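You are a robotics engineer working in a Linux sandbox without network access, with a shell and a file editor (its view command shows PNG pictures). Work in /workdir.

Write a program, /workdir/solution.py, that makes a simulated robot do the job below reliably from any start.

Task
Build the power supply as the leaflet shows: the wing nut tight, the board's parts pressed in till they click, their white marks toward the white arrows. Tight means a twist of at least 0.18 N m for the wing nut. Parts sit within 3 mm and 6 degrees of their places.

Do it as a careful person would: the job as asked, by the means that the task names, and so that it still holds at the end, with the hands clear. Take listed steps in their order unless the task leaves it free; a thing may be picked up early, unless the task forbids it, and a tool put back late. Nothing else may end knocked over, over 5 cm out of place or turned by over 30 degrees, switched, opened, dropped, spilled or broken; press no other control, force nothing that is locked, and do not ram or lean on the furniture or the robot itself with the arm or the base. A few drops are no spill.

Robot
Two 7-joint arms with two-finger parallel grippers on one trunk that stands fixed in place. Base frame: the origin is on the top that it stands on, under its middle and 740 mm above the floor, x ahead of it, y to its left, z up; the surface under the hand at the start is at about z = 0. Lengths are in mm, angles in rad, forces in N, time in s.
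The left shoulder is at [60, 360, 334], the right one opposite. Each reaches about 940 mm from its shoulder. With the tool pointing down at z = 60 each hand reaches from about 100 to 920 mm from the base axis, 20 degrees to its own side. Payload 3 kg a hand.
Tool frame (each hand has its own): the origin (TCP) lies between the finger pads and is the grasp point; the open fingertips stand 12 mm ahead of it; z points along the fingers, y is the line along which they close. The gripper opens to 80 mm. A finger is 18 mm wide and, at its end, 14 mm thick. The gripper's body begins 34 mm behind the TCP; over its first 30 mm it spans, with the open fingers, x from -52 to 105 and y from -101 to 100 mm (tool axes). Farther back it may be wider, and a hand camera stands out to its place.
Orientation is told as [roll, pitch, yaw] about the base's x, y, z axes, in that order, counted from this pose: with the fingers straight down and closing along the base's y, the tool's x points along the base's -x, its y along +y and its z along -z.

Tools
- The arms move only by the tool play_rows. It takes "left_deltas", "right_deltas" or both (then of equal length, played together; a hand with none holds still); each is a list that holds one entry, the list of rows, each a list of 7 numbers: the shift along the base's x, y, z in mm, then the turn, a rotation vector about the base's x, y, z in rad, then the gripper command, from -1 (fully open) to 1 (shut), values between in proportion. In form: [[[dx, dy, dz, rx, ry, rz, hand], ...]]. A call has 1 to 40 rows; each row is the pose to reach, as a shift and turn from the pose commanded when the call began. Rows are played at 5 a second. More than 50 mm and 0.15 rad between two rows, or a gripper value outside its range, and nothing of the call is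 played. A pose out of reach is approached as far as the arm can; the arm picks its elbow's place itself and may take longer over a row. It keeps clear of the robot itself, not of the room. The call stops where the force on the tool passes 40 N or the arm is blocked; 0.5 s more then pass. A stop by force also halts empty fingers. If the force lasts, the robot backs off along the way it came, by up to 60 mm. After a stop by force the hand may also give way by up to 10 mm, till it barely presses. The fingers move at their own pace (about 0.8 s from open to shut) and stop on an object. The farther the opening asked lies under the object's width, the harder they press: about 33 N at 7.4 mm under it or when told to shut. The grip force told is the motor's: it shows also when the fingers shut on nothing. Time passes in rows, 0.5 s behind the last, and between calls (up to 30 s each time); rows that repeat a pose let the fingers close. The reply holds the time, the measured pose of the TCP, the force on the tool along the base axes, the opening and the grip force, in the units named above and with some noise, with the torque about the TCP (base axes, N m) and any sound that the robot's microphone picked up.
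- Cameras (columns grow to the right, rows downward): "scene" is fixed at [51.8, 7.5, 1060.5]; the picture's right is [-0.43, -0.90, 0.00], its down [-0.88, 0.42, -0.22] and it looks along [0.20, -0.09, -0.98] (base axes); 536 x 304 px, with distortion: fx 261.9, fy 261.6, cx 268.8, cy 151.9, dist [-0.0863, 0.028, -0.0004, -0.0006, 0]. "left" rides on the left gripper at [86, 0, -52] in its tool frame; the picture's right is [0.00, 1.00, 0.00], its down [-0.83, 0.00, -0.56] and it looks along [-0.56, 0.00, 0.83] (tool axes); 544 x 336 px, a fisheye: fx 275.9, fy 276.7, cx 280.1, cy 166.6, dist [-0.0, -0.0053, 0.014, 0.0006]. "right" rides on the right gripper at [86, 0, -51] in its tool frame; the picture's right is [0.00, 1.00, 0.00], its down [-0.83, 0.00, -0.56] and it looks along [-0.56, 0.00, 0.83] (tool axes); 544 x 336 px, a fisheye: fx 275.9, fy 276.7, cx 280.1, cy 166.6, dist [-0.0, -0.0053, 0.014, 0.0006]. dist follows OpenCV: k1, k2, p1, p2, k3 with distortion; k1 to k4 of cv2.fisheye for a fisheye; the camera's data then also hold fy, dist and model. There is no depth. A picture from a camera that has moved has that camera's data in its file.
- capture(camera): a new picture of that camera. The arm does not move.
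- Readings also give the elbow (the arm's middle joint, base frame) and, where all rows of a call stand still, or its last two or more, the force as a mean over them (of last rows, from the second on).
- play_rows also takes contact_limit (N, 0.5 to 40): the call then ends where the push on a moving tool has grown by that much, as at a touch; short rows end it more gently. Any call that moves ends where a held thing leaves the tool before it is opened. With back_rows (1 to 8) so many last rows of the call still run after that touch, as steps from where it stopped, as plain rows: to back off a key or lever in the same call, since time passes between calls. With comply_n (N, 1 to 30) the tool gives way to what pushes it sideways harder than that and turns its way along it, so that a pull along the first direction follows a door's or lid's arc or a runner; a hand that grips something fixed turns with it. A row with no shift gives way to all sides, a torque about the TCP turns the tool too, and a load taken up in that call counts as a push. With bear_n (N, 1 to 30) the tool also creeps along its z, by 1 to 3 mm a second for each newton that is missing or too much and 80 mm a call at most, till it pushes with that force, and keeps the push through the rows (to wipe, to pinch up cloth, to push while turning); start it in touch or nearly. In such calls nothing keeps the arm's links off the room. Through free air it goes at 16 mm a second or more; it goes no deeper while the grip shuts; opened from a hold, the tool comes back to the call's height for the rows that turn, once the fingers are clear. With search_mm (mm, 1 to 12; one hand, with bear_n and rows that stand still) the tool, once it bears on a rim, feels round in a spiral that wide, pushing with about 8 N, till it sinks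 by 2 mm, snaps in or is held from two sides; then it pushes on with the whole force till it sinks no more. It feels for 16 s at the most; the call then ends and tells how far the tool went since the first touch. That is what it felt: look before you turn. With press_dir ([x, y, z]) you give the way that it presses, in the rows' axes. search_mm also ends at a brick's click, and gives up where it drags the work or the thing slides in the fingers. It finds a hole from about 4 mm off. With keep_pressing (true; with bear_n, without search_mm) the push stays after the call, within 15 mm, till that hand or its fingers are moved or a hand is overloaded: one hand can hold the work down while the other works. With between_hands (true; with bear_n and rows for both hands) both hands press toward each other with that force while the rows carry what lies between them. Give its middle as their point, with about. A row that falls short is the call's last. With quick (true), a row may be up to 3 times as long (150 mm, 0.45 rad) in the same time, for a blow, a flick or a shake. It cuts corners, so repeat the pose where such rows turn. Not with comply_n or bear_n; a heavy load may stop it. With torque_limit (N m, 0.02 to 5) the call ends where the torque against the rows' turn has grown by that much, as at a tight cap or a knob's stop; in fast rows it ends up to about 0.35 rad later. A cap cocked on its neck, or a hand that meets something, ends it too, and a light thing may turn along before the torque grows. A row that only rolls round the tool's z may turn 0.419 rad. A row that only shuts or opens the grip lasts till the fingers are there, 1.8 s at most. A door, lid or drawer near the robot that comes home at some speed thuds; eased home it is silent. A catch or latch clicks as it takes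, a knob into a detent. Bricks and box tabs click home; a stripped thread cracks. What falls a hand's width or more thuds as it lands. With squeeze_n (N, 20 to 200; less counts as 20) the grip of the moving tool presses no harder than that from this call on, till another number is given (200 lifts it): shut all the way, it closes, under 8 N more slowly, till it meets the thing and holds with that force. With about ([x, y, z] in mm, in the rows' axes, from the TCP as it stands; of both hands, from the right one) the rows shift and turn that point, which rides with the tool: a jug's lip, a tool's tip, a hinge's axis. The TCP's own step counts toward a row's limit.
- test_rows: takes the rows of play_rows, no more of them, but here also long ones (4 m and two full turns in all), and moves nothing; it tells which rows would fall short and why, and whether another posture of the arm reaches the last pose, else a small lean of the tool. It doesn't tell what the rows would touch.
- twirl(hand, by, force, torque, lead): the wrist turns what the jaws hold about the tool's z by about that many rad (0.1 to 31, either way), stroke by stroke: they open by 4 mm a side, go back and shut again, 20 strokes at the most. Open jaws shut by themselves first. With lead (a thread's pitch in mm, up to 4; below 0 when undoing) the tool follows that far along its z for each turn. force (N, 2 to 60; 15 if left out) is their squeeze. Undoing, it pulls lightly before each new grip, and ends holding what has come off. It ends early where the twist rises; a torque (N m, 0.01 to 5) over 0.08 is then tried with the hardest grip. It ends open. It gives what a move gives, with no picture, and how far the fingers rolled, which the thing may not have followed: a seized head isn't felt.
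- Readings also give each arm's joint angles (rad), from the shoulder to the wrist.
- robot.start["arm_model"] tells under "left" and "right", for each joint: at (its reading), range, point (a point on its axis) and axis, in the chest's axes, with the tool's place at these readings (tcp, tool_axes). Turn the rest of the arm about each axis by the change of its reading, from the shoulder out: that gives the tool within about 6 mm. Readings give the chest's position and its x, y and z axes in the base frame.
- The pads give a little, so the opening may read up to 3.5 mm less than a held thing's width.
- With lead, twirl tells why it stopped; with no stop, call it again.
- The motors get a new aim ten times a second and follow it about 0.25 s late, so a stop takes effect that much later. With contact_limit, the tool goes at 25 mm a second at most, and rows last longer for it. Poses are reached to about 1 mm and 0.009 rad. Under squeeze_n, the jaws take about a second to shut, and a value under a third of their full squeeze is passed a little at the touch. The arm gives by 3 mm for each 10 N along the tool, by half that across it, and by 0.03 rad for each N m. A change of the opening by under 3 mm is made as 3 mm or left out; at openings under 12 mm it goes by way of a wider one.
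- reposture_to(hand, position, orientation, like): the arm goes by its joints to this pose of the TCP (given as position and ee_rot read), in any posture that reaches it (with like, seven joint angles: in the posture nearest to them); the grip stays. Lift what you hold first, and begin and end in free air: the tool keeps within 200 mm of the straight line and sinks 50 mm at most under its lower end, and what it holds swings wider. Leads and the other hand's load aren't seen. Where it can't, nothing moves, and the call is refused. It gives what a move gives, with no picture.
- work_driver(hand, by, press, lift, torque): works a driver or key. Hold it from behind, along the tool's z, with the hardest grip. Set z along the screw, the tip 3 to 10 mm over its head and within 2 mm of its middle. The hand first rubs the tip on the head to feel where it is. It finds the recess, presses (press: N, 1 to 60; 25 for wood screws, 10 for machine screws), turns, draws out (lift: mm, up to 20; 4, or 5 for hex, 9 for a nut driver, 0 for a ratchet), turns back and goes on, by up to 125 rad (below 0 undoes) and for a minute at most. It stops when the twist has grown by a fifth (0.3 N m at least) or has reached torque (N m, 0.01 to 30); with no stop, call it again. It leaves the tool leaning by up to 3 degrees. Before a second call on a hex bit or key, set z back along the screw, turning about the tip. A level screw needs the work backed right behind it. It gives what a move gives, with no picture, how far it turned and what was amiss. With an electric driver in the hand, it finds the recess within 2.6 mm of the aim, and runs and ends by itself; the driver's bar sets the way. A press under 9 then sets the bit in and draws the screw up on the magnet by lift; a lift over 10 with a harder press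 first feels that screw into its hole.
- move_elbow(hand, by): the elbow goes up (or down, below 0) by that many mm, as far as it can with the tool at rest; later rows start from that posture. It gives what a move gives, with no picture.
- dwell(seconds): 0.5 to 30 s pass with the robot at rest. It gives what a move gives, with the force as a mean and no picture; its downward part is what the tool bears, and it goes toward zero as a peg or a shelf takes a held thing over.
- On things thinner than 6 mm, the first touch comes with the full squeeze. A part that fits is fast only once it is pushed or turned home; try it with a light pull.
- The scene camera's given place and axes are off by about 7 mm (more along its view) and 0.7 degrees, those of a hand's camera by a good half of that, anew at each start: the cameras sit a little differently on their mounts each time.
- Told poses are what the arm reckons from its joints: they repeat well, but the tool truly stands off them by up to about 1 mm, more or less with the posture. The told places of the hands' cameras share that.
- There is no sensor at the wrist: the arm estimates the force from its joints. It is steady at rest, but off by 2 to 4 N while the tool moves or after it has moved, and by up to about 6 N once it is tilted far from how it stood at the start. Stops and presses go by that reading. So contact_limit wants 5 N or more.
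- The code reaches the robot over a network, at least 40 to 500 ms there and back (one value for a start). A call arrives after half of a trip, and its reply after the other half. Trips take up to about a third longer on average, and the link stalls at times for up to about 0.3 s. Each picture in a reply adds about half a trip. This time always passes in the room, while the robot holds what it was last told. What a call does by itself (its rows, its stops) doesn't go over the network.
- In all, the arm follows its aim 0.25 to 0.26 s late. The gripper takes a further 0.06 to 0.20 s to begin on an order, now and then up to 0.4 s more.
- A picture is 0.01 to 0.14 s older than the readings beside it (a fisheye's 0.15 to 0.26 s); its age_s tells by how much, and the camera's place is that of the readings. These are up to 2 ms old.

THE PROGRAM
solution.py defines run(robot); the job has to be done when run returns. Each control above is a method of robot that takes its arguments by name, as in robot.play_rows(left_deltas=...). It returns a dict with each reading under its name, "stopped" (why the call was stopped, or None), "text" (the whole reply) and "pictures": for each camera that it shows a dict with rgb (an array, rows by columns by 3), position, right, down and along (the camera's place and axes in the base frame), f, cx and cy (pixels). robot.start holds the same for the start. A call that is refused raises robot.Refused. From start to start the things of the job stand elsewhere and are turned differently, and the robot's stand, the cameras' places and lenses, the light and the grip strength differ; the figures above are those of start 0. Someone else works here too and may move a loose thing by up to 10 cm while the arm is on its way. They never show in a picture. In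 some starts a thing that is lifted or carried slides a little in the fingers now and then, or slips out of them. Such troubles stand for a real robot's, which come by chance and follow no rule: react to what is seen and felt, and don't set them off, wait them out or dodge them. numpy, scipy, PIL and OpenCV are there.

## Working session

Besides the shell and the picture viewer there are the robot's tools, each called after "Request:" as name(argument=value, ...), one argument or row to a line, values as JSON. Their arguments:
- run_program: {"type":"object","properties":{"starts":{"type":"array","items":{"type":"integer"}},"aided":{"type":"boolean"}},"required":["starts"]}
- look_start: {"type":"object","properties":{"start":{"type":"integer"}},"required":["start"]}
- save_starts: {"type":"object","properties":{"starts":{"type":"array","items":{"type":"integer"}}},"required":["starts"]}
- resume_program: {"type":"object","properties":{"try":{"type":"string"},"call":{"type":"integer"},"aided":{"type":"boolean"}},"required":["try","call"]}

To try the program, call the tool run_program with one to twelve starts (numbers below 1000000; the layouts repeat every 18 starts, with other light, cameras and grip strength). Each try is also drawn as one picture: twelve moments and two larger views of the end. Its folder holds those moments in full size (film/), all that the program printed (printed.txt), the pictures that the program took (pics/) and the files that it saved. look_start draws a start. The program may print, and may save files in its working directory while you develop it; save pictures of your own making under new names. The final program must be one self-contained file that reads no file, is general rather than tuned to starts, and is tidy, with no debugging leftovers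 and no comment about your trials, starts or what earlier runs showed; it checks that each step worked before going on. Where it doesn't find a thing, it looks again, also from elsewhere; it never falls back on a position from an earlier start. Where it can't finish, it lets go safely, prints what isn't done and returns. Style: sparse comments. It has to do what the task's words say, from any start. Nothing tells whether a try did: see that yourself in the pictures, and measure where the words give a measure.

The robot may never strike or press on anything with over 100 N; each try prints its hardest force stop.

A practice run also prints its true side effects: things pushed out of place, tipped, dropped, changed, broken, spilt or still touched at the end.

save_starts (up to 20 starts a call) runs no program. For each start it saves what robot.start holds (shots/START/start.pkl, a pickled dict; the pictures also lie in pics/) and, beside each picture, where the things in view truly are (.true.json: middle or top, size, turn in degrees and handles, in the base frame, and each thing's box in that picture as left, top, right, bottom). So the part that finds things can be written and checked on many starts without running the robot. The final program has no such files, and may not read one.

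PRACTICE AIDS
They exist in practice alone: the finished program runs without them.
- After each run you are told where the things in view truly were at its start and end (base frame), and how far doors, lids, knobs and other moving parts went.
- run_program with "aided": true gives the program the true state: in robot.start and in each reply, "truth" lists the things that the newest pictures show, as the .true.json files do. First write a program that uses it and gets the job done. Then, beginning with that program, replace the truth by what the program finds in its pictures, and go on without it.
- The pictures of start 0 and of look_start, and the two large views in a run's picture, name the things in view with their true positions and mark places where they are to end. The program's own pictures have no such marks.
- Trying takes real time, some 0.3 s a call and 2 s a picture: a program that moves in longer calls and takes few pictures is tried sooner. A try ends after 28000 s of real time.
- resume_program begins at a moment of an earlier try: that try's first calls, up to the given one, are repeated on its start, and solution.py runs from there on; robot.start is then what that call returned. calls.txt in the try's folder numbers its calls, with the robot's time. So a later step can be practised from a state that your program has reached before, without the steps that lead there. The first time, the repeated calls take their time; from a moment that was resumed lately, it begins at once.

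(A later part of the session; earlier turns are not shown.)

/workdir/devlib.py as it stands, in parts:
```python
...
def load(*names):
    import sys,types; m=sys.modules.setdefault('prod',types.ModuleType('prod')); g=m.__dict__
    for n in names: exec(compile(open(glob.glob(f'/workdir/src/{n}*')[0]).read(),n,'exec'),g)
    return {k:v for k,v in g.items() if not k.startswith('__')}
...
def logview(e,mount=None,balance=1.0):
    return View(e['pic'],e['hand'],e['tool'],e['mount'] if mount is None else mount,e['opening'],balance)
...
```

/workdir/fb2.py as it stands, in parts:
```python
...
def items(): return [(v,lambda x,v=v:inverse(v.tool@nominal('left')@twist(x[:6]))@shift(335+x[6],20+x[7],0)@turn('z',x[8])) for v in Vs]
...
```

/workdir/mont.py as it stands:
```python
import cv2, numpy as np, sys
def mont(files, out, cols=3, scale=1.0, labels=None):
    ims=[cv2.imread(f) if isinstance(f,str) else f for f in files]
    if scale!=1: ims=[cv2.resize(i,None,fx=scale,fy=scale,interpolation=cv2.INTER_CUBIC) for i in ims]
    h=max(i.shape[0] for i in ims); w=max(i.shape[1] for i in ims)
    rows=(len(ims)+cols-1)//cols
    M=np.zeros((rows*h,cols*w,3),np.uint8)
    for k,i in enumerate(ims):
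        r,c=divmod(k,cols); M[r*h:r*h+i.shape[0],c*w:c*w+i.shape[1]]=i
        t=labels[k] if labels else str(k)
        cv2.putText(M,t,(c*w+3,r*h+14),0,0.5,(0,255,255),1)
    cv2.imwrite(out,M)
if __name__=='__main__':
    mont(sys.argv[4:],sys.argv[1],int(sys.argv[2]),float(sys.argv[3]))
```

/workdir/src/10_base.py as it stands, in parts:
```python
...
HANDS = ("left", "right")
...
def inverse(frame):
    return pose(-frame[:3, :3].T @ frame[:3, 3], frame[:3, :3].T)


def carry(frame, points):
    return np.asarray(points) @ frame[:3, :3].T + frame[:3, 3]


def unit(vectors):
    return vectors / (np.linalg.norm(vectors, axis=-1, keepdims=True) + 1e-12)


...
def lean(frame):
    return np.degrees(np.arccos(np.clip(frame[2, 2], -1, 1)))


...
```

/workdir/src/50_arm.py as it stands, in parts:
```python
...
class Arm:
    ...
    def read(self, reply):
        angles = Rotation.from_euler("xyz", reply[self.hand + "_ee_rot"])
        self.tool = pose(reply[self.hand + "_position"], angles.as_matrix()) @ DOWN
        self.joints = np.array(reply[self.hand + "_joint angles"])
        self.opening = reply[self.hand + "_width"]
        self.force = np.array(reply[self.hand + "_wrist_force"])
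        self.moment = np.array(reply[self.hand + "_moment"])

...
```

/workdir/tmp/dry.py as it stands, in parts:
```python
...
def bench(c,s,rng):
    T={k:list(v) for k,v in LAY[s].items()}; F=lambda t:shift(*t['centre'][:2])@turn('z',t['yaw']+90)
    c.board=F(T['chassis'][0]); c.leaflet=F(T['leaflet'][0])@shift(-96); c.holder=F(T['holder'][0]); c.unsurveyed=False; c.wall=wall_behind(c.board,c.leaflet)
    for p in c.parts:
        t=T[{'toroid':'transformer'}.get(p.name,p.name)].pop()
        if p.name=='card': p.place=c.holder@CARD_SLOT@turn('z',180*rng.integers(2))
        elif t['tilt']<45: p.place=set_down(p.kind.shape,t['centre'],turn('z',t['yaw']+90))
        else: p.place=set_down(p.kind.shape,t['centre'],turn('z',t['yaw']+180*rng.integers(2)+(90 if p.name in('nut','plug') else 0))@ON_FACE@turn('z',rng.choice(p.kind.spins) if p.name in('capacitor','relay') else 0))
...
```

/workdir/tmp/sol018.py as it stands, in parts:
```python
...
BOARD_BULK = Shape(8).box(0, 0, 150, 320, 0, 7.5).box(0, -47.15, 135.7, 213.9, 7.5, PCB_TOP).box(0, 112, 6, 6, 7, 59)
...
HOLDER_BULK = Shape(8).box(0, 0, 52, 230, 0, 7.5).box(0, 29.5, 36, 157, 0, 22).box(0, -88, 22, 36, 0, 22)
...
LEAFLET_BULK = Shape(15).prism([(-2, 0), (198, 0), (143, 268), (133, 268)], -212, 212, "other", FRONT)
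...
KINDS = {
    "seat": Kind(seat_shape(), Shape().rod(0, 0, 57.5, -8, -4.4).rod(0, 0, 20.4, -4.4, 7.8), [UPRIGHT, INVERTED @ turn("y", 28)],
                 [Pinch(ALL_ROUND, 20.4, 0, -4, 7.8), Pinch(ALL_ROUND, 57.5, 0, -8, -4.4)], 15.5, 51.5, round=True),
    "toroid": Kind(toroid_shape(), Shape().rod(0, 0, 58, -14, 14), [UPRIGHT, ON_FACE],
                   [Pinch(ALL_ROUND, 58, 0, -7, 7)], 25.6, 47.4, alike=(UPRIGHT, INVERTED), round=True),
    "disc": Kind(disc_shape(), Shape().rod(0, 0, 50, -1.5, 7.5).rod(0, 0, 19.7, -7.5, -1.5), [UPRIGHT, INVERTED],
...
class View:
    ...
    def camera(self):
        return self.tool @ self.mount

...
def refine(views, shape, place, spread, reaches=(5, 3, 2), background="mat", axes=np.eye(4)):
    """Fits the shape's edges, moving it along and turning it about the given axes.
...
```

Request:
run_program(
  starts=[0,2,3,5,8,11],
  aided=true,
)

```text
start 0: the program ran to its end; ended at 4399 s after 1925 calls; force stops 0; side effects: none; picture: runs/027_start0/film.png
truly, at the start (base frame, mm): transformer seat middle [231.0, 24.0, 8.0], turned 139.0 degrees; toroid transformer middle [536.0, 197.0, 14.0], turned 49.0 degrees; clamp disc middle [346.0, 183.0, 8.0], turned -91.0 degrees; wing nut middle [184.0, 117.0, 7.0], turned -140.0 degrees; can capacitor middle [512.0, -295.0, 13.0], turned -115.0 degrees; can capacitor middle [538.0, -52.0, 13.0], turned 71.0 degrees; regulator card middle [417.0, -403.0, 35.0], turned -90.0 degrees; heat sink middle [320.0, -553.0, 11.0], turned -148.0 degrees; cartridge fuse middle [486.0, -549.0, 5.0], turned -155.0 degrees; plug-in relay middle [264.0, -340.0, 14.0], turned 25.0 degrees; pointer knob middle [462.0, -286.0, 10.0], turned -93.0 degrees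; terminal plug middle [552.0, -516.0, 8.0], turned -17.0 degrees; power supply leaflet middle [671.0, -143.0, 133.0], turned -88.0 degrees; parts holder middle [420.0, -431.0, 11.0], turned -90.0 degrees; power supply chassis middle [385.0, -80.0, 30.0], turned -90.0 degrees
truly, at the end (base frame, mm): 
FAILED nut it is nowhere to be seen
FAILED knob it has gone
end 3115.283889770508 4398.0

start 2: the program ran to its end; ended at 3270 s after 1614 calls; force stops 0; side effects: none; picture: runs/027_start2/film.png
truly, at the start (base frame, mm): transformer seat middle [381.0, 259.0, 8.0], turned 14.0 degrees; toroid transformer middle [290.0, 140.0, 14.0], turned -106.0 degrees; clamp disc middle [497.0, 302.0, 8.0], turned 46.0 degrees; wing nut middle [133.0, -35.0, 7.0], turned 92.0 degrees; can capacitor middle [419.0, 48.0, 13.0], turned 49.0 degrees; can capacitor middle [104.0, -224.0, 13.0], turned -158.0 degrees; regulator card middle [261.0, -345.0, 35.0], turned -91.0 degrees; heat sink middle [132.0, -149.0, 11.0], turned 92.0 degrees; cartridge fuse middle [159.0, -464.0, 5.0], turned 117.0 degrees; plug-in relay middle [325.0, -534.0, 14.0], turned 88.0 degrees; pointer knob middle [502.0, -393.0, 10.0], turned -6.0 degrees; terminal plug middle [386.0, -259.0, 8.0], turned -76.0 degrees; power supply leaflet middle [571.0, 5.0, 133.0], turned -89.0 degrees; parts holder middle [264.0, -373.0, 11.0], turned -91.0 degrees; power supply chassis middle [285.0, -80.0, 30.0], turned -90.0 degrees
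truly, at the end (base frame, mm): transformer seat middle [286.0, 31.0, 16.0], turned -16.0 degrees; toroid transformer middle [285.0, 31.0, 26.0], turned 72.0 degrees; clamp disc middle [285.0, 31.0, 42.0], turned 105.0 degrees; can capacitor middle [321.0, -98.0, 40.0], turned -90.0 degrees; regulator card middle [319.0, -151.0, 41.0], turned -90.0 degrees; heat sink middle [322.0, -204.0, 31.0], turned 90.0 degrees; cartridge fuse middle [249.0, -47.0, 30.0], turned -90.0 degrees; plug-in relay middle [249.0, -98.0, 36.0], turned -90.0 degrees; pointer knob middle [249.0, -150.0, 35.0], turned -79.0 degrees; terminal plug middle [249.0, -205.0, 31.0], turned -90.0 degrees; power supply chassis middle [285.0, -80.0, 30.0], turned -90.0 degrees; parts holder middle [264.0, -373.0, 11.0], turned -91.0 degrees; power supply leaflet middle [571.0, 5.0, 133.0], turned -89.0 degrees
FAILED nut it has slid in the jaws
end 2356.6694712638855 3269.8

start 3: the program ran to its end; ended at 2681 s after 1287 calls; force stops 0; side effects: none; picture: runs/027_start3/film.png
truly, at the start (base frame, mm): transformer seat middle [196.0, 264.0, 8.0], turned 125.0 degrees; toroid transformer middle [353.0, 283.0, 14.0], turned 166.0 degrees; clamp disc middle [564.0, 366.0, 8.0], turned 171.0 degrees; wing nut middle [308.0, 378.0, 7.0], turned -143.0 degrees; can capacitor middle [546.0, -396.0, 13.0], turned 60.0 degrees; can capacitor middle [175.0, -266.0, 13.0], turned 97.0 degrees; regulator card middle [317.0, -275.0, 35.0], turned -83.0 degrees; heat sink middle [447.0, -44.0, 11.0], turned 81.0 degrees; cartridge fuse middle [431.0, -164.0, 5.0], turned -176.0 degrees; plug-in relay middle [441.0, -286.0, 14.0], turned -178.0 degrees; pointer knob middle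 [533.0, -322.0, 10.0], turned 170.0 degrees; terminal plug middle [235.0, -24.0, 8.0], turned 67.0 degrees; power supply leaflet middle [590.0, -12.0, 133.0], turned -92.0 degrees; parts holder middle [323.0, -303.0, 11.0], turned -83.0 degrees; power supply chassis middle [335.0, 20.0, 30.0], turned -90.0 degrees
truly, at the end (base frame, mm): transformer seat middle [336.0, 133.0, 16.0], turned 9.0 degrees; toroid transformer middle [336.0, 134.0, 26.0], turned 45.0 degrees; clamp disc middle [336.0, 133.0, 41.0], turned -40.0 degrees; wing nut middle [336.0, 132.0, 57.0], turned 62.0 degrees; can capacitor middle [372.0, 2.0, 40.0], turned -86.0 degrees; can capacitor middle [372.0, 54.0, 40.0], turned -87.0 degrees; regulator card middle [369.0, -49.0, 41.0], turned -90.0 degrees; heat sink middle [447.0, -44.0, 11.0], turned 81.0 degrees; cartridge fuse middle [300.0, 55.0, 30.0], turned -90.0 degrees; plug-in relay middle [300.0, 3.0, 36.0], turned -90.0 degrees; pointer knob middle [300.0, -50.0, 35.0], turned -70.0 degrees; terminal plug middle [299.0, -104.0, 31.0], turned -90.0 degrees; power supply chassis middle [336.0, 20.0, 30.0], turned -90.0 degrees; parts holder middle [323.0, -303.0, 11.0], turned -83.0 degrees; power supply leaflet middle [590.0, -12.0, 133.0], turned -92.0 degrees
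FAILED sink it is not where it was
end 2160.384843349457 2681.2

start 5: the program ran to its end; ended at 3187 s after 1323 calls; force stops 1, the hardest at 40 N; side effects: none; picture: runs/027_start5/film.png
truly, at the start (base frame, mm): transformer seat middle [207.0, 229.0, 8.0], turned 120.0 degrees; toroid transformer middle [634.0, 255.0, 14.0], turned -22.0 degrees; clamp disc middle [421.0, 231.0, 8.0], turned 20.0 degrees; wing nut middle [348.0, 172.0, 7.0], turned 151.0 degrees; can capacitor middle [235.0, -334.0, 13.0], turned 40.0 degrees; can capacitor middle [545.0, -388.0, 13.0], turned 52.0 degrees; regulator card middle [357.0, -316.0, 35.0], turned -90.0 degrees; heat sink middle [467.0, -228.0, 11.0], turned 105.0 degrees; cartridge fuse middle [294.0, -508.0, 5.0], turned -121.0 degrees; plug-in relay middle [536.0, -451.0, 14.0], turned -32.0 degrees; pointer knob middle [293.0, -378.0, 10.0], turned 29.0 degrees; terminal plug middle [264.0, -240.0, 8.0], turned 166.0 degrees; power supply leaflet middle [662.0, -74.0, 133.0], turned -89.0 degrees; parts holder middle [360.0, -344.0, 11.0], turned -90.0 degrees; power supply chassis middle [385.0, -30.0, 30.0], turned -90.0 degrees
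truly, at the end (base frame, mm): transformer seat middle [386.0, 82.0, 16.0], turned 3.0 degrees; toroid transformer middle [386.0, 82.0, 26.0], turned 98.0 degrees; clamp disc middle [385.0, 82.0, 41.0], turned 18.0 degrees; wing nut middle [385.0, 83.0, 57.0], turned 113.0 degrees; can capacitor middle [421.0, -48.0, 40.0], turned -93.0 degrees; regulator card middle [418.0, -99.0, 41.0], turned -90.0 degrees; heat sink middle [193.0, 55.0, 11.0], turned -136.0 degrees; cartridge fuse middle [349.0, 5.0, 30.0], turned 90.0 degrees; plug-in relay middle [349.0, -47.0, 36.0], turned -91.0 degrees; pointer knob middle [349.0, -99.0, 35.0], turned -94.0 degrees; terminal plug middle [348.0, -154.0, 31.0], turned -90.0 degrees; power supply chassis middle [385.0, -29.0, 30.0], turned -90.0 degrees; parts holder middle [360.0, -344.0, 11.0], turned -90.0 degrees; power supply leaflet middle [662.0, -74.0, 133.0], turned -89.0 degrees
FAILED sink it is not where it was
end 2247.9738640785217 3185.9

start 8: the program ran to its end; ended at 7146 s after 3390 calls; force stops 1, the hardest at 40 N; side effects: none; picture: runs/027_start8/film.png
truly, at the start (base frame, mm): transformer seat middle [105.0, 240.0, 8.0], turned 71.0 degrees; toroid transformer middle [356.0, 389.0, 14.0], turned 101.0 degrees; clamp disc middle [523.0, 229.0, 8.0], turned 156.0 degrees; wing nut middle [546.0, 353.0, 7.0], turned 16.0 degrees; can capacitor middle [73.0, -196.0, 13.0], turned 125.0 degrees; can capacitor middle [173.0, -281.0, 13.0], turned 105.0 degrees; regulator card middle [257.0, -267.0, 35.0], turned -90.0 degrees; heat sink middle [367.0, -266.0, 11.0], turned -99.0 degrees; cartridge fuse middle [306.0, -314.0, 5.0], turned -61.0 degrees; plug-in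 relay middle [269.0, -424.0, 19.0], turned -78.0 degrees; pointer knob middle [529.0, -375.0, 10.0], turned 44.0 degrees; terminal plug middle [174.0, -142.0, 8.0], turned -157.0 degrees; power supply leaflet middle [559.0, -47.0, 133.0], turned -84.0 degrees; parts holder middle [260.0, -295.0, 11.0], turned -90.0 degrees
truly, at the end (base frame, mm): transformer seat middle [410.0, 241.0, 8.0], turned 18.0 degrees; toroid transformer middle [318.0, 119.0, 22.0], turned -122.0 degrees; clamp disc middle [284.0, 131.0, 43.0], turned 163.0 degrees; wing nut middle [285.0, 131.0, 59.0], turned 44.0 degrees; can capacitor middle [321.0, 1.0, 40.0], turned -88.0 degrees; can capacitor middle [173.0, -281.0, 13.0], turned 105.0 degrees; regulator card middle [319.0, -51.0, 41.0], turned -90.0 degrees; heat sink middle [321.0, -105.0, 31.0], turned 90.0 degrees; cartridge fuse middle [249.0, 53.0, 30.0], turned 90.0 degrees; plug-in relay middle [249.0, 1.0, 36.0], turned -90.0 degrees; pointer knob middle [249.0, -51.0, 35.0], turned -95.0 degrees; terminal plug middle [249.0, -105.0, 31.0], turned -90.0 degrees; power supply chassis middle [285.0, 19.0, 30.0], turned -90.0 degrees; parts holder middle [260.0, -295.0, 11.0], turned -90.0 degrees; power supply leaflet middle [565.0, -47.0, 133.0], turned -85.0 degrees
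FAILED seat the jaws did not close on it as they should
FAILED toroid it is nowhere to be seen
FAILED capacitor the fingers did not get round it
end 4561.674503803253 7145.6

start 11: the program ran to its end; ended at 2694 s after 1243 calls; force stops 0; side effects: none; picture: runs/027_start11/film.png
truly, at the start (base frame, mm): transformer seat middle [525.0, 260.0, 8.0], turned 55.0 degrees; toroid transformer middle [150.0, 178.0, 14.0], turned -3.0 degrees; clamp disc middle [325.0, 247.0, 8.0], turned -71.0 degrees; wing nut middle [345.0, 452.0, 7.0], turned 176.0 degrees; can capacitor middle [111.0, -62.0, 13.0], turned 112.0 degrees; can capacitor middle [122.0, -153.0, 13.0], turned -40.0 degrees; regulator card middle [257.0, -267.0, 35.0], turned -90.0 degrees; heat sink middle [411.0, -207.0, 11.0], turned -119.0 degrees; cartridge fuse middle [432.0, -95.0, 5.0], turned 48.0 degrees; plug-in relay middle [187.0, -221.0, 14.0], turned 88.0 degrees; pointer knob middle [322.0, -353.0, 10.0], turned -1.0 degrees; terminal plug middle [310.0, -278.0, 8.0], turned 8.0 degrees; power supply leaflet middle [562.0, -74.0, 133.0], turned -90.0 degrees
truly, at the end (base frame, mm): transformer seat middle [285.0, 130.0, 16.0], turned 20.0 degrees; toroid transformer middle [285.0, 130.0, 26.0], turned -92.0 degrees; clamp disc middle [284.0, 129.0, 41.0], turned -38.0 degrees; wing nut middle [285.0, 130.0, 57.0], turned 28.0 degrees; can capacitor middle [321.0, 0.0, 40.0], turned -91.0 degrees; regulator card middle [318.0, -52.0, 41.0], turned -90.0 degrees; heat sink middle [321.0, -106.0, 31.0], turned -90.0 degrees; cartridge fuse middle [249.0, 53.0, 30.0], turned 90.0 degrees; plug-in relay middle [249.0, 0.0, 36.0], turned -90.0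 degrees; pointer knob middle [249.0, -52.0, 35.0], turned -86.0 degrees; terminal plug middle [249.0, -106.0, 31.0], turned -89.0 degrees; power supply chassis middle [285.0, 18.0, 30.0], turned -90.0 degrees; parts holder middle [260.0, -295.0, 11.0], turned -90.0 degrees; power supply leaflet middle [562.0, -74.0, 133.0], turned -90.0 degrees
end 2079.5027091503143 2693.5
```

```bash
cd /workdir && cat > ana.py <<'E'
import sys,glob,re
for d in sorted(glob.glob(f'runs/{sys.argv[1]}*')):
    out=[]
    for l in open(d+'/dbg.txt'):
        w=l.split()[1:]
        if not w: continue
        if w[0]=='==': out.append(f'\n  {w[1][:4]}@{w[2]}:')
        elif w[0]=='plan': out.append(w[1][5:8]+w[2][0].upper())
        elif w[0]=='TROUBLE': out.append('['+' '.join(w[2:])[-16:]+']')
        elif w[0] in('SLIPPED','FAILED','refused','lay','examine','forgotten'): out.append({'examine':'ex','refused':'ref'}.get(w[0],w[0]))
        elif w[0]=='no': out.append('noroute')
        elif w[0]=='HEARD' and 'thud' in l: out.append('THUD')
    t=' '.join(out)
    t=re.sub(r'((?: \S+| \[[^]]*\]){1,5}?)\1{2,}',lambda m:f' ({m.group(1)} )x{len(m.group(0))//len(m.group(1))}',t)
    print(d,''.join('\n'+x[:int(sys.argv[2]) if len(sys.argv)>2 else 300] for x in t.split('\n') if '[' in x or 'ref' in x or 'noroute' in x))
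E
python ana.py 027
```

```text
runs/027_start0 
  nut@194: staR lay movL lay movL [slid in the jaws] ex lay movL [slid in the jaws] ex lay movL lay movL [slid in the jaws] THUD SLIPPED [ out of the jaws] ( [where to be seen] )x10 FAILED 
  capa@1793: movR [it has gone] movR [slid in the jaws] ex lay hanL 
  capa@2029: movR lay hanL [slid in the jaws] ex SLIPPED [ out of the jaws] hanR [slid in the jaws] ex 
  rela@2387: hanR [slid in the jaws] ex 
  knob@2458: hanR [slid in the jaws] ex lay fitL [slid in the jaws] ex [slid in the jaws] ex [it has gone] ex [it has gone] FAILED lay 
runs/027_start11 
  disc@179: fitR [it has gone] fitR [it has gone] [not where it was] ( fitR [it has gone] )x6 fitR 
  nut@524: staL lay ref fitR [slid in the jaws] ex 
  capa@820: hanR [slid in the jaws] ref ex 
  sink@954: hanR [it has gone] [not where it was] hanR [it has gone] [not where it was] hanR [the wrong end up] 
  fuse@1354: [ hand gets at it] turR [t as they should] fitR 
runs/027_start2 
  toro@133: fitL ref 
  nut@215: staR ( [slid in the jaws] ex lay movL )x3 ( lay movL [slid in the jaws] ex )x3 lay staL [slid in the jaws] ex lay fitL FAILED lay 
  capa@550: hanR [slid in the jaws] ref ex 
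  card@738: fitL [ where it should] fitL 
  sink@811: hanR [it has gone] hanR [the wrong end up] lay fitL [the wrong end up] lay fitL [the wrong end up] lay hanL [t as they should] hanR [slid in the jaws] ex [ did not go home] ex [ did not go home] ex lay hanR [slid in the jaws] ex 
  fuse@1406: movR [slid in the jaws] ref ref ex lay fitL [it has gone] [not where it was] fitL ref 
  rela@1585: hanR [it has gone] hanR 
  knob@1724: hanR ( [slid in the jaws] ex )x4 [not get round it] ex ref ref 
  plug@2240: [not where it was] hanR
runs/027_start3 
  disc@174: fitL [ did not go home] ex lay fitL 
  nut@309: staL lay ref fitL [slid in the jaws] ex 
  capa@449: hanR ( ref )x6 [not get above it] hanL ( ref )x18 [not get above it] hanL ( ref )x12 [not get above it] hanL ( ref )x18 [not get above it] movR [slid in the jaws] ex lay fitL ref 
  capa@740: [not where it was] hanR 
  card@946: fitR ( ref )x3 
  sink@993: [not where it was] [not where it was] [ hand gets at it] ( hanR [it has gone] )x4 [not where it was] hanR [it has gone] ( [not where it was] )x3 hanR [it has gone] ( [not where it was] )x3 FAILED 
  knob@2016: [not where it was] fitR 
runs/027_start5 
  capa@416: hanL ( ref )x6 [not get above it] hanL ( [not get round it] hanR )x3 [not get round it] hanL [not get round it] hanR [ where it should] hanL ( ref )x6 [it has gone] ex [it has gone] ex lay hanR lay hanL 
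  sink@1116: movR lay ( [not where it was] )x3 hanL [it has gone] ( [not where it was] )x5 hanL [it has gone] [not where it was] [not where it was] FAILED 
  fuse@1974: fitR ref 
  plug@2174: hanR ref
runs/027_start8 
  seat@96: movR [not get round it] movL lay hanL [slid in the jaws] ex [it has gone] ex [not get round it] ex lay ( fitR [t as they should] )x13 FAILED 
  toro@627: hanL [thing on its way] SLIPPED [ out of the jaws] ( [where to be seen] )x20 FAILED 
  nut@3019: staL [ where it should] staL [not get round it] staL lay turR lay staR [slid in the jaws] ex lay fitR 
  capa@3207: hanL [ where it should] movR ( ref )x6 [not get above it] hanL [ where it should] movL [ where it should] movL [ where it should] hanL [ where it should] movL [ where it should] ref ref hanL [ where it should] movL [ where it should] hanL [ where it should] movR ( ref )x6 [not get above
  fuse@4218: movR lay fitR [t as they should] fitR 
  rela@4287: [not where it was] hanR ref 
  knob@4392: fitR [slid in the jaws] ex 
```

```bash
cd /workdir && sed -n '/== nut/,/SLIPPED/p' runs/027_start0/dbg.txt | grep -v "choice\|board" | cut -c1-230 | head -48
```

```text
  . == nut 194 303.6
  . locate [(1.09, 0.71, 90), (1.09, 0.71, 90), (0.32, 0.31, 0), (0.32, 0.32, 180), (0.94, 0.72, 91), (0.98, 0.74, 91), (0.96, 0.72, 91), (0.95, 0.72, 92), (0.55, 0.47, 160)]
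  . inspect nut 2 0.71 1.38 [184.02 117.06   6.34] 90.05 (array([ 0.02,  0.06, -0.66]), -140.0, 90)
  . plan plan_standing right (1, 180, 70) [-8.93  0.    5.75] 3.01 47.2
  . close_in 28 0.75 1.51 [-0.35  0.75 -0.66  0.08  0.04  0.  ] (array([-0.13, -0.93, -0.31]), -140.0, 90)
  . close_in 0 0.7 1.09 [-0.51 -0.03  0.67  0.16 -0.01 -0.04] (array([-0.54, -0.4 ,  0.2 ]), -140.0, 90)
  . close_in None 0.57 0.92 [-0.4  -0.06  1.1  -0.18  0.24  0.04] (array([-1.2 ,  0.48,  0.6 ]), -140.0, 90)
  . grip 32.9 34.2 [ 0.59 -0.09 -0.96 -0.16 -0.21 -0.08] 33.2
  . load 32.9 0.71 0.79  [0.26 0.21 0.03] 2.77 [ 4.66  0.39 -3.27] 1.6 (array([-1.05,  0.66,  1.08]), -140.0, 90)
  . lay [1. 0. 0.] 0
  . locate [(0.98, 0.64, 90), (0.71, 0.49, 90), (0.19, 0.21, 0), (0.22, 0.26, 180), (0.97, 0.73, 91), (0.97, 0.73, 91), (0.97, 0.73, 91), (0.96, 0.72, 91), (1.0, 0.75, 90)]
  . inspect nut 2 0.75 1.49 [159.29 139.98   6.77] 90.23 (array([ 0.29, -0.02, -0.23]), -180.0, 90)
  . plan plan_moving left (2, 0, 100) [ 6.4   2.13 -1.9 ] 0.48 26
  . close_in 28 0.74 1.43 [-0.14 -0.31  0.45  0.06  0.04  0.46] (array([ 0.01,  0.42, -0.44]), -180.0, 90)
  . close_in 0 0.75 1.27 [ 0.21 -0.05  0.07 -0.47  0.05  0.42] (array([-0.1 ,  0.49, -0.25]), -180.0, 90)
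  . close_in None 0.7 1.16 [ 0.43 -0.11 -0.07 -0.73 -0.01  0.19] (array([-0.3 ,  0.42,  0.15]), -180.0, 90)
  . grip 12.6 13 [ 0.47 -0.48  0.02  0.05  0.1   0.8 ] 33.4
  . load 12.2 0.66 0.69  [ 0.01  0.87 -0.73] 1.61 [-3.98  0.93  1.7 ] 1.39 (array([-0.59,  0.16,  0.89]), 179.0, 91)
  . lay [-1. -0. -0.] 3
  . locate [(1.01, 0.66, 90), (0.75, 0.5, 90), (0.3, 0.29, 0), (0.33, 0.32, 180), (0.95, 0.72, 87), (1.02, 0.77, 89), (0.99, 0.75, 86), (0.97, 0.73, 90), (0.63, 0.52, 43)]
  . inspect nut 2 0.77 1.42 [519.19 420.23   6.87] 89.44 (array([-0.81,  0.23, -0.13]), 133.0, 90)
  . plan plan_moving left (2, 0, -80) [-6.4  -2.13 -1.9 ] 0.48 26
  . close_in 28 0.8 1.74 [-0.05 -0.39  0.86  0.01 -0.06 -0.14] (array([ 0.07,  0.56, -0.03]), 133.0, 90)
  . close_in 0 0.75 1.51 [-0.35  0.3  -0.15  0.22  0.06 -0.67] (array([-0.28,  0.69,  0.29]), 133.0, 90)
  . close_in None 0.72 1.34 [-0.6   0.25  0.1  -0.54 -0.07 -0.73] (array([-0.44,  1.  ,  0.84]), 133.0, 90)
  . grip 12.6 13 [-0.04 -0.38 -0.18  0.01 -0.79 -0.55] 33.2
  . load 12.2 0.66 0.77 DOUBT [-0.08  0.4  -0.27] 2.05 [ 2.49  0.77 -2.25] 3.75 (array([-0.3 ,  1.28,  1.22]), 134.0, 89)
  . TROUBLE nut it has slid in the jaws
  . reposture off right None (0.7518531433692106, 0.2661964634497041) [-0.21 -0.01  0.21 -0.    0.    0.01  0.  ] [ 0.11 -0.03  0.36  2.37  0.79  1.15 -2.26]
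  . examine 2 0.73 [ 0.2   3.04 -0.08] [-1.37  0.62  0.2 ] (array([-0.78, -1.14,  0.29]), 90.0, 90)
  . lay [1. 0. 0.] 0
  . locate [(0.92, 0.61, 90), (0.51, 0.37, 90), (0.41, 0.38, 0), (0.4, 0.37, 180), (1.03, 0.78, 89), (1.07, 0.82, 92), (0.84, 0.66, 83), (0.79, 0.6, 80), (1.02, 0.77, 88)]
  . inspect nut 2 0.82 1.37 [520.73 338.25   7.31] 91.95 (array([-0.27, -0.75,  0.31]), 136.0, 90)
  . plan plan_moving left (2, 0, 80) [ 7.39 -0.3  -1.9 ] 0.69 26
  . close_in 28 0.69 1.34 [-0.33 -1.29  0.74  1.02 -0.17 -0.21] (array([-0.79,  0.69,  0.32]), 136.0, 90)
  . close_in 0 0.77 1.09 [ 0.71  0.64  0.46 -0.3   0.03 -0.92] (array([0.14, 0.53, 0.81]), 136.0, 90)
  . close_in None 0.76 0.87 [ 0.14  0.26 -0.07 -0.67  0.07 -0.1 ] (array([0.31, 0.3 , 0.89]), 136.0, 90)
  . grip 12.6 13 [ 0.05 -0.32  0.25 -0.19 -0.08  0.67] 33.5
  . load 12.6 0.46 0.63 DOUBT [-0.05  0.08 -0.25] 0.88 [-5.71  0.95  4.95] 7.82 (array([ 0.09, -0.04,  0.72]), 134.0, 94)
  . TROUBLE nut it has slid in the jaws
  . reposture off right None (0.8672635783161009, 0.26285673109644336) [-0.26 -0.01  0.26  0.    0.01  0.   -0.  ] [ 0.14 -0.03  0.33  2.36  0.78  1.14 -2.26]
  . examine 2 0.56 [ 0.33 -2.74  0.14] [11.48  1.03 -7.34] (array([ 0.35, 11.7 ,  8.27]), 85.0, 92)
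  . lay [-1. -0. -0.] 0
  . locate [(1.0, 0.65, 90), (0.8, 0.53, 90), (0.33, 0.31, 0), (0.36, 0.34, 180), (1.06, 0.8, 90), (1.05, 0.79, 89), (1.06, 0.8, 90), (1.03, 0.78, 90), (1.05, 0.79, 90)]
  . inspect nut 2 0.8 1.43 [507.14 272.1    6.82] 89.6 (array([ 0.14,  0.1 , -0.18]), 133.0, 90)
  . plan plan_moving left (2, 0, 100) [ 6.4   2.13 -1.9 ] 0.48 26
  . close_in 28 0.77 1.71 [ 0.18 -0.13  0.61  0.68  0.14 -0.08] (array([ 0.47,  0.63, -0.02]), 133.0, 90)
  . close_in 0 0.8 1.46 [ 0.45 -0.25  0.22 -0.19  0.21 -0.6 ] (array([0.4 , 1.02, 0.38]), 133.0, 90)
```

```bash
cd /workdir && python - <<'E'
import pickle
L=pickle.load(open('runs/027_start0/log.pkl','rb'))
print([i for i,e in enumerate(L) if 'nut' in e['tag']])
E
python show.py 027_start0 $(python -c "
import pickle
L=pickle.load(open('runs/027_start0/log.pkl','rb'))
print(','.join([str(i) for i,e in enumerate(L) if 'nut' in e['tag']][:20]))") 60
```

```text
[45, 46, 47, 48, 49, 50, 51, 52, 53, 54, 55, 56, 57, 58, 59, 60, 61, 62, 63, 64, 65, 66, 67, 68, 69, 70, 71, 72, 73, 74, 75, 76, 77, 78, 79, 80, 81, 82, 83, 84]
```

View /workdir/tmp/a.png

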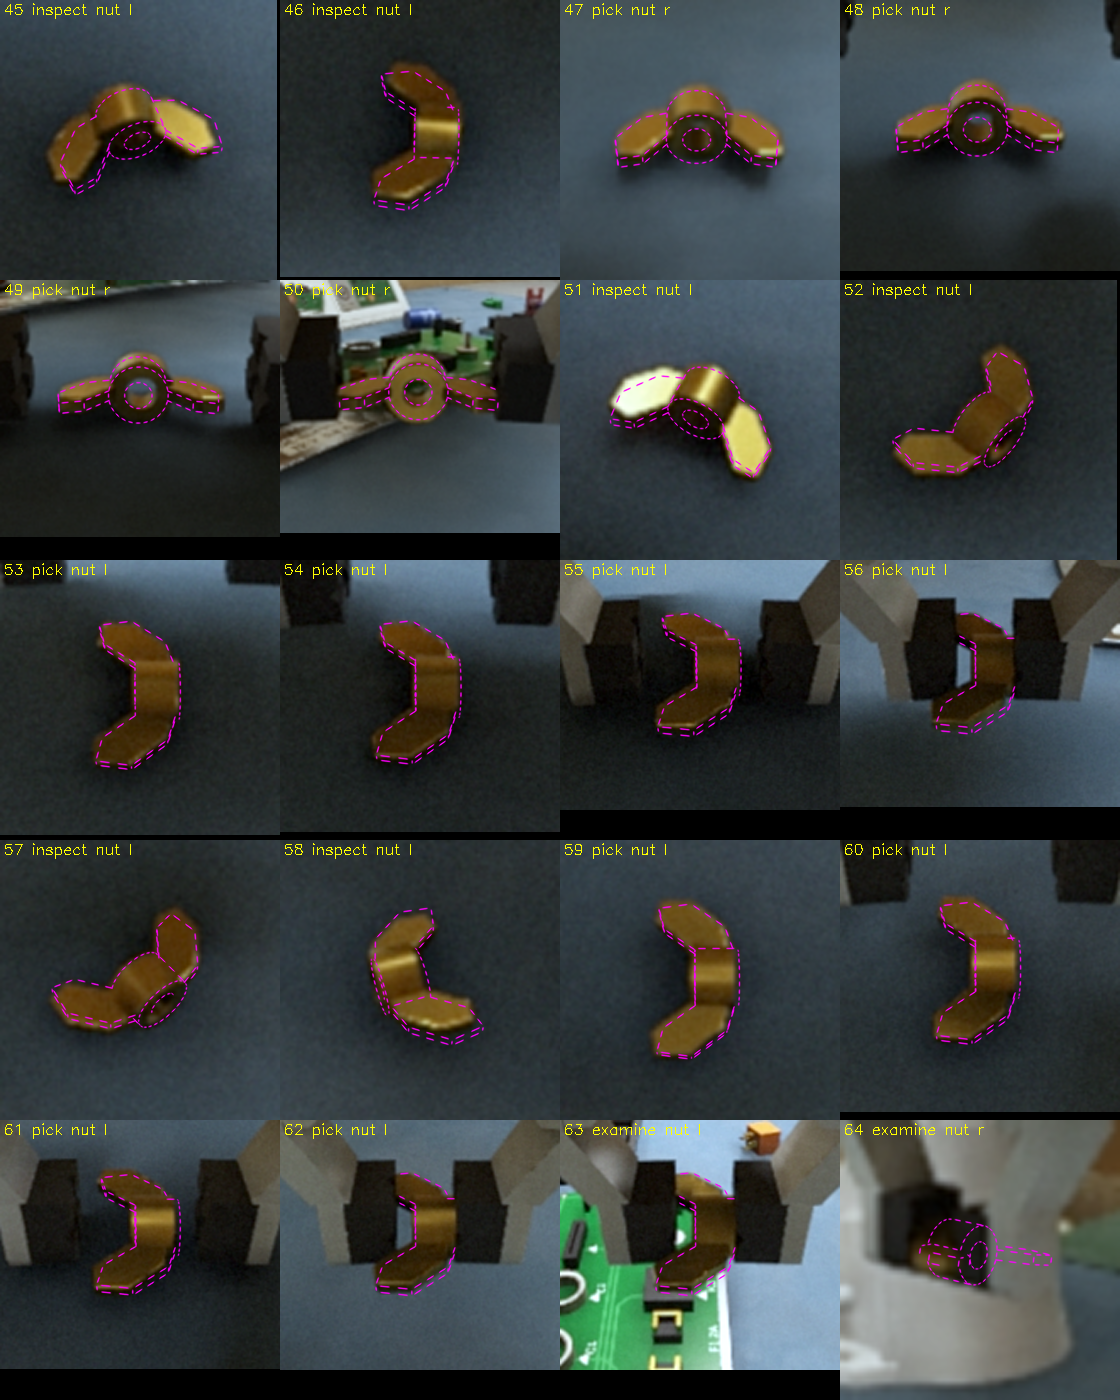

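```bash
cd /workdir && cat > tmp/sl.py <<'E'
import sys; sys.path.insert(0,'/workdir')
from devlib import *
for d in sorted(glob.glob(f'runs/{sys.argv[1]}*')):
    L=pickle.load(open(d+'/log.pkl','rb')); prev=None; n=0
    for i,e in enumerate(L):
        hi=HANDS.index(e['hand']); l=e['load'][hi]
        if not l:
            if not any(e['load']): prev=None
            continue
        name={'toroid':'transformer'}.get(l[0],l[0]); P=e['tool']@l[1]
        T=[t for t in e['truth'] if t['name'].split()[-1]==name]
        if not T: continue
        t=min(T,key=lambda t:np.linalg.norm(P[:3,3]-t['centre'])); h=carry(inverse(e['tool']),t['centre'])
        ref=prev[1] if prev and prev[0]==(hi,l[0]) else l[1][:3,3]; n+=1
        if np.linalg.norm(h-ref)>2.2: print(d[-2:],i,e['tag'],e['hand'][0],'first' if ref is not (prev and prev[1]) else 'later','tool',(h-ref).round(1),'world',(e['tool'][:3,:3]@(h-ref)).round(1),'tilt',t['tilt'],round(lean(P)),'w',e['opening'])
        prev=((hi,l[0]),h)
    print(d,n,'held views')
E
python tmp/sl.py 027; grep -c DOUBT runs/027*/dbg.txt;  grep -h SLIPPED runs/027*/dbg.txt | cut -c1-300
```

```text
t0 349 fit capacitor r later tool [-0.3 -2.7  0.7] world [ 2.7  0.2 -0.7] tilt 1 0 w 24.1
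t0 392 handover capacitor l first tool [-2.1 -0.1  2.5] world [-0.7 -3.  -0.9] tilt 46 45 w 23.3
t0 401 pick card r first tool [1.8 2.6 0.9] world [-2.5 -1.8 -0.9] tilt 1 1 w 0.7
t0 402 fit card r later tool [-2.  -1.5 -0.7] world [1.5 2.  0.8] tilt 1 0 w 0.7
t0 434 handover relay r later tool [ 1.1  1.8 -0.9] world [ 2.3 -0.4  0.1] tilt 69 70 w 27.4
t0 438 handover relay l first tool [ 2.4 -0.2 -0.2] world [ 2.   0.2 -1.4] tilt 69 71 w 27.4
t0 462 handover knob r first tool [ 2.   0.6 -1. ] world [ 2.1 -0.9  0.5] tilt 90 91 w 22.9
t0 489 handover knob l first tool [-0.  -0.2 -2.4] world [0.2 2.4 0.2] tilt 90 92 w 22.9
t0 499 handover knob l first tool [ 3.   0.2 -1. ] world [2.4 1.  1.9] tilt 89 92 w 22.9
t0 514 handover knob r first tool [ 2.1  1.  -0.9] world [ 2.4 -0.9  0.4] tilt 90 90 w 22.9
t0 519 handover knob l first tool [ 0.5  0.  -2.7] world [-0.5  2.7  0.3] tilt 90 90 w 22.9
t0 524 handover knob r first tool [ 2.1 -0.1 -1.8] world [ 1.7 -1.7  1.3] tilt 91 91 w 22.9
runs/027_start0 91 held views
11 92 pick nut l first tool [-2.2 -0.2  2.1] world [-0.5 -2.9 -0.7] tilt 90 91 w 32.8
runs/027_start11 60 held views
t2 58 pick nut l first tool [-0.1 -2.5  0.4] world [-0.3 -2.5 -0.4] tilt 92 92 w 8.7
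t2 117 pick capacitor r first tool [-10.1  -0.4   6.3] world [-11.   -3.8  -2.3] tilt 90 89 w 23.5
t2 138 handover capacitor r first tool [-3.  -1.2  2.3] world [-1.8  0.1 -3.5] tilt 62 62 w 23.6
t2 150 pick card l first tool [-2.4  0.3 -0.3] world [-2.4 -0.2  0.3] tilt 2 1 w 43.4
t2 196 pick sink r first tool [-4.   1.6  2.6] world [ 0.5  4.3 -2.6] tilt 179 91 w 20.4
t2 217 pick sink r first tool [-3.1  1.4  2.6] world [ 1.3  3.1 -2.7] tilt 90 91 w 20.6
t2 232 pick fuse r first tool [-3.4  0.   2.9] world [-1.9  3.7 -1.6] tilt 0 0 w 8.8
t2 265 pick relay r first tool [-2.8  0.3  2.5] world [ 0.2 -2.3 -3. ] tilt 90 90 w 27.4
t2 279 pick knob r first tool [-3.5  0.1  2.8] world [ 2.3  1.9 -3.4] tilt 0 1 w 23.1
t2 298 handover knob l first tool [ 3.8 -0.3 -2.5] world [-2.3  2.4  3.1] tilt 91 95 w 23.8
t2 303 handover knob r first tool [-2.1  0.1  0.9] world [-1.6  0.9 -1.3] tilt 87 90 w 23.1
t2 318 handover knob r first tool [-3.8 -0.1  2.6] world [ 3.   2.6 -2.4] tilt 89 91 w 23.0
t2 333 handover knob r first tool [-4.2 -0.2  2.4] world [-3.8  2.5 -1.9] tilt 91 91 w 23.0
t2 352 pick plug r first tool [-4.  -1.   3.6] world [-4.7 -0.1 -2.9] tilt 90 90 w 23.0
runs/027_start2 107 held views
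t3 41 fit disc l later tool [-0.4 -0.1  3.9] world [ 0.5 -0.1 -3.9] tilt 2 0 w 48.4
t3 59 pick nut l first tool [-1.7 -0.3  1.8] world [ 1.1 -1.9 -1.1] tilt 90 91 w 32.5
t3 68 examine nut l later tool [-0.9 -0.7  1.9] world [-0.7 -0.9 -1.9] tilt 1 2 w 12.7
t3 81 pick capacitor r first tool [-1.8 -0.1  2.1] world [ 0.2 -0.5 -2.8] tilt 83 91 w 23.9
runs/027_start3 49 held views
t5 49 pick nut l first tool [-3.  -0.4  2. ] world [-2.  -2.9 -0.8] tilt 90 91 w 33.1
t5 121 pick capacitor r first tool [-6.1  0.4  4.1] world [-7.1 -0.4 -1.9] tilt 90 89 w 23.5
t5 141 pick card r first tool [-1.1 -2.3 -0.4] world [-2.3 -1.1  0.4] tilt 1 1 w 0.9
t5 150 pick sink r first tool [-2.3 -0.4  2.4] world [-0.4  1.4 -3. ] tilt 96 102 w 29.6
runs/027_start5 50 held views
t8 26 pick seat l first tool [-2.1  0.8 -2.3] world [ 2.2 -2.4 -0.1] tilt 0 0 w 19.7
t8 33 handover seat l later tool [-4.   1.7  1.2] world [ 3.1 -3.   1.4] tilt 87 66 w 56.4
t8 39 examine seat l later tool [ 1.7  1.2 -1.2] world [1.2 1.7 1.2] tilt 146 120 w 56.4
t8 41 handover seat l later tool [-1.4 -0.4  1.9] world [-0.1 -2.3  0.5] tilt 84 68 w 56.4
t8 44 examine seat l later tool [ 1.6  0.5 -1.8] world [0.5 1.6 1.8] tilt 146 126 w 56.4
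t8 117 handover toroid l later tool [-1.1  0.7  2.2] world [ 0.7 -2.4 -0.2] tilt 108 106 w 57.8
t8 623 pick nut l first tool [-1.5  0.2  3.4] world [-0.9  2.5 -2.7] tilt 90 90 w 33.0
t8 699 pick capacitor l first tool [-2.6  1.3  1.9] world [ 1.2 -3.1 -0.9] tilt 90 91 w 23.8
t8 700 handover capacitor l later tool [-2.7 -1.2  0.7] world [ 0.1 -2.2  2.2] tilt 62 62 w 23.8
t8 713 pick card l first tool [ 1.4 -2.2  0. ] world [-2.2  1.4 -0.1] tilt 1 1 w 0.7
t8 727 handover sink l first tool [-0.9 -2.2  1.5] world [ 1.4 -2.4  0.4] tilt 66 114 w 20.1
t8 728 fit sink l later tool [-0.5  2.1 -0.6] world [ 2.1 -0.5  0.6] tilt 0 180 w 20.1
t8 771 handover relay l first tool [ 0.6 -2.7  0.2] world [ 0.6 -1.9  1.9] tilt 59 54 w 27.2
t8 781 handover knob r later tool [-2.6 -0.1  4.8] world [ 1.5  4.8 -2.1] tilt 90 90 w 22.8
t8 785 handover knob l first tool [1.4 1.  1.8] world [ 0.5 -1.8  1.6] tilt 90 90 w 23.1
t8 786 examine knob l later tool [-3.9 -0.7  1.1] world [-0.7 -3.9 -1.1] tilt 178 179 w 22.8
t8 788 handover knob l later tool [ 3.4 -0.1  1.2] world [ 2.1 -1.2  2.7] tilt 89 89 w 22.8
t8 801 pick plug r first tool [-2.1  0.7  0.9] world [-1.5  1.8 -0.5] tilt 90 90 w 23.1
t8 806 handover plug l first tool [-0.5 -2.7  0.5] world [ 1.4 -2.1  1.1] tilt 58 58 w 13.9
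runs/027_start8 57 held views
runs/027_start0/dbg.txt:10
runs/027_start11/dbg.txt:2
runs/027_start2/dbg.txt:15
runs/027_start3/dbg.txt:2
runs/027_start5/dbg.txt:0
runs/027_start8/dbg.txt:3
  . SLIPPED ['heard: thud', 'stopped (left hand): the held thing left the tool; the commanded pose is now the measured one'] [390.2 120.8 130.7]
  . SLIPPED ['stopped (right hand): the held thing left the tool; the commanded pose is now the measured one'] [ 423.2 -105.6  111. ]
  . SLIPPED [] [284.8 133.3 126.1]
```

```bash
cd /workdir && cat > tmp/bench.py <<'E'
import sys; sys.path.insert(0,'/workdir')
from devlib import *
import prod; prod.debug=lambda *a:None
def hiding_of(e,name,place):
    th=[(BOARD_BULK,e['board']),(LEAFLET_BULK,e['fixed'][0])]+[(HOLDER_BULK,e['fixed'][1])]*(e['fixed'][1] is not None)
    for n,p,f in e['parts']:
        p=p if f is None else e['board']@f
        if p is not None and (place is None or np.linalg.norm(p[:3,3]-place[:3,3])>3): th.append((KINDS[n].bulk,p))
    return th
def true_of(e,name,near):
    T=[t for t in e['truth'] if t['name'].split()[-1]=={'toroid':'transformer'}.get(name,name)]
    return min(T,key=lambda t:np.linalg.norm(near-t['centre'])) if T else None
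def V(e,hiding=()):
    v=logview(e,balance=e['balance']); v.hiding=list(hiding); return v
def picks(pat):
    for d in sorted(glob.glob(f'runs/{pat}*')):
        L=pickle.load(open(d+'/log.pkl','rb'))
        for i,e in enumerate(L[:-3]):
            if e['tag'].startswith('pick') and L[i-1]['tag'].startswith('inspect'):
                name=e['tag'].split()[1]; seq=[x for x in L[i:i+3] if x['tag']==e['tag'] and not any(x['load'])]
                place=min([p for n,p,f in e['parts'] if n==name and p is not None],key=lambda p:np.linalg.norm(p[:3,3]-e['tool'][:3,3]))
                t=true_of(e,name,place[:3,3])
                if t is None or np.linalg.norm(place[:3,3]-t['centre'])>5: continue
                yield d.split('start')[1],i,name,place,t,seq,[x for x in L[i-2:i] if x['tag'].startswith('inspect')]
E
cat > tmp/b1.py <<'E'
exec(open('tmp/bench.py').read())
R={}
for s,i,name,place,t,seq,ins in picks('027'):
    if len(seq)<3: continue
    row=[]
    for e in seq:
        v=V(e,hiding_of(e,name,place)); f,sh=refine([v],KINDS[name].shape,place,(5,5,5,.01,.01,.03),(5,3,2))
        d=f[:3,3]-t['centre']; u=unit(place[:3,3]-v.camera[:3,3]); row.append(d@u)
    R.setdefault((s,seq[0]['hand'][0]),{}).setdefault(name,[]).append(row)
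for k,r in R.items(): print(k,' '.join(f'{n[:4]}{np.median(x,0).round().astype(int)}' for n,x in r.items()))
E
python tmp/b1.py
```

```text
('0', 'l') seat[0 0 0] toro[0 1 1] disc[2 1 1] nut[-6 -3 -3] capa[ 0  1 -2] knob[0 2 0]
('0', 'r') nut[-3 -4 -6] capa[1 2 0] card[ 1 -6  0] sink[1 1 0] fuse[1 0 0] rela[-2 -1 -1] knob[1 3 2]
('11', 'r') seat[0 0 0] toro[1 0 0] disc[2 1 1] nut[-6 -7 -4] capa[ 1  1 -2] sink[0 0 0] fuse[0 0 0] rela[-1  0  0] knob[ 1  0 -1] plug[ 0 -2 -1]
('11', 'l') nut[-5 -7 -6] card[-3 -1 -4]
('2', 'l') seat[0 0 0] toro[ 1  0 -1] disc[1 1 1] nut[-2 -3 -1] capa[ 1  0 -1] card[-1  1 -3] sink[1 0 1] fuse[-1 -1 -1]
('2', 'r') nut[-8  2  3] capa[-4 -3 -5] sink[-4 -4 -5] fuse[-3 -4  4] rela[-4 -4 -3] knob[-4 -4 -4] plug[ 0 -2  1]
('3', 'r') seat[-1  0  0] capa[ 1  1 -2] card[ 0 -1 -1] fuse[-1 -1 -2] rela[ 0 -1  0] knob[1 2 1] plug[-1 -1  0]
('3', 'l') toro[1 2 0] disc[1 1 1] nut[-4 -4 -5] capa[ 1 -2  0]
('5', 'r') seat[0 0 0] capa[ 0 -1 -1] card[-2 -2 -2] sink[-7 -6 -5] fuse[ 0  0 -1] rela[1 1 0] knob[0 1 1] plug[0 0 0]
('5', 'l') toro[0 0 0] disc[2 2 2] nut[-3 -3 -3] capa[2 1 0] sink[5 4 5]
('8', 'l') seat[ 0  0 -1] toro[ 9  0 -1] nut[-5 -4 -7] capa[-2 -5 -5] card[ 0 -3  1]
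('8', 'r') disc[1 1 1] nut[ 0 -1 -4] sink[7 0 1] fuse[-1 -1  0] rela[0 0 0] knob[ 2 -1  0] plug[-1 -2 -1]
```

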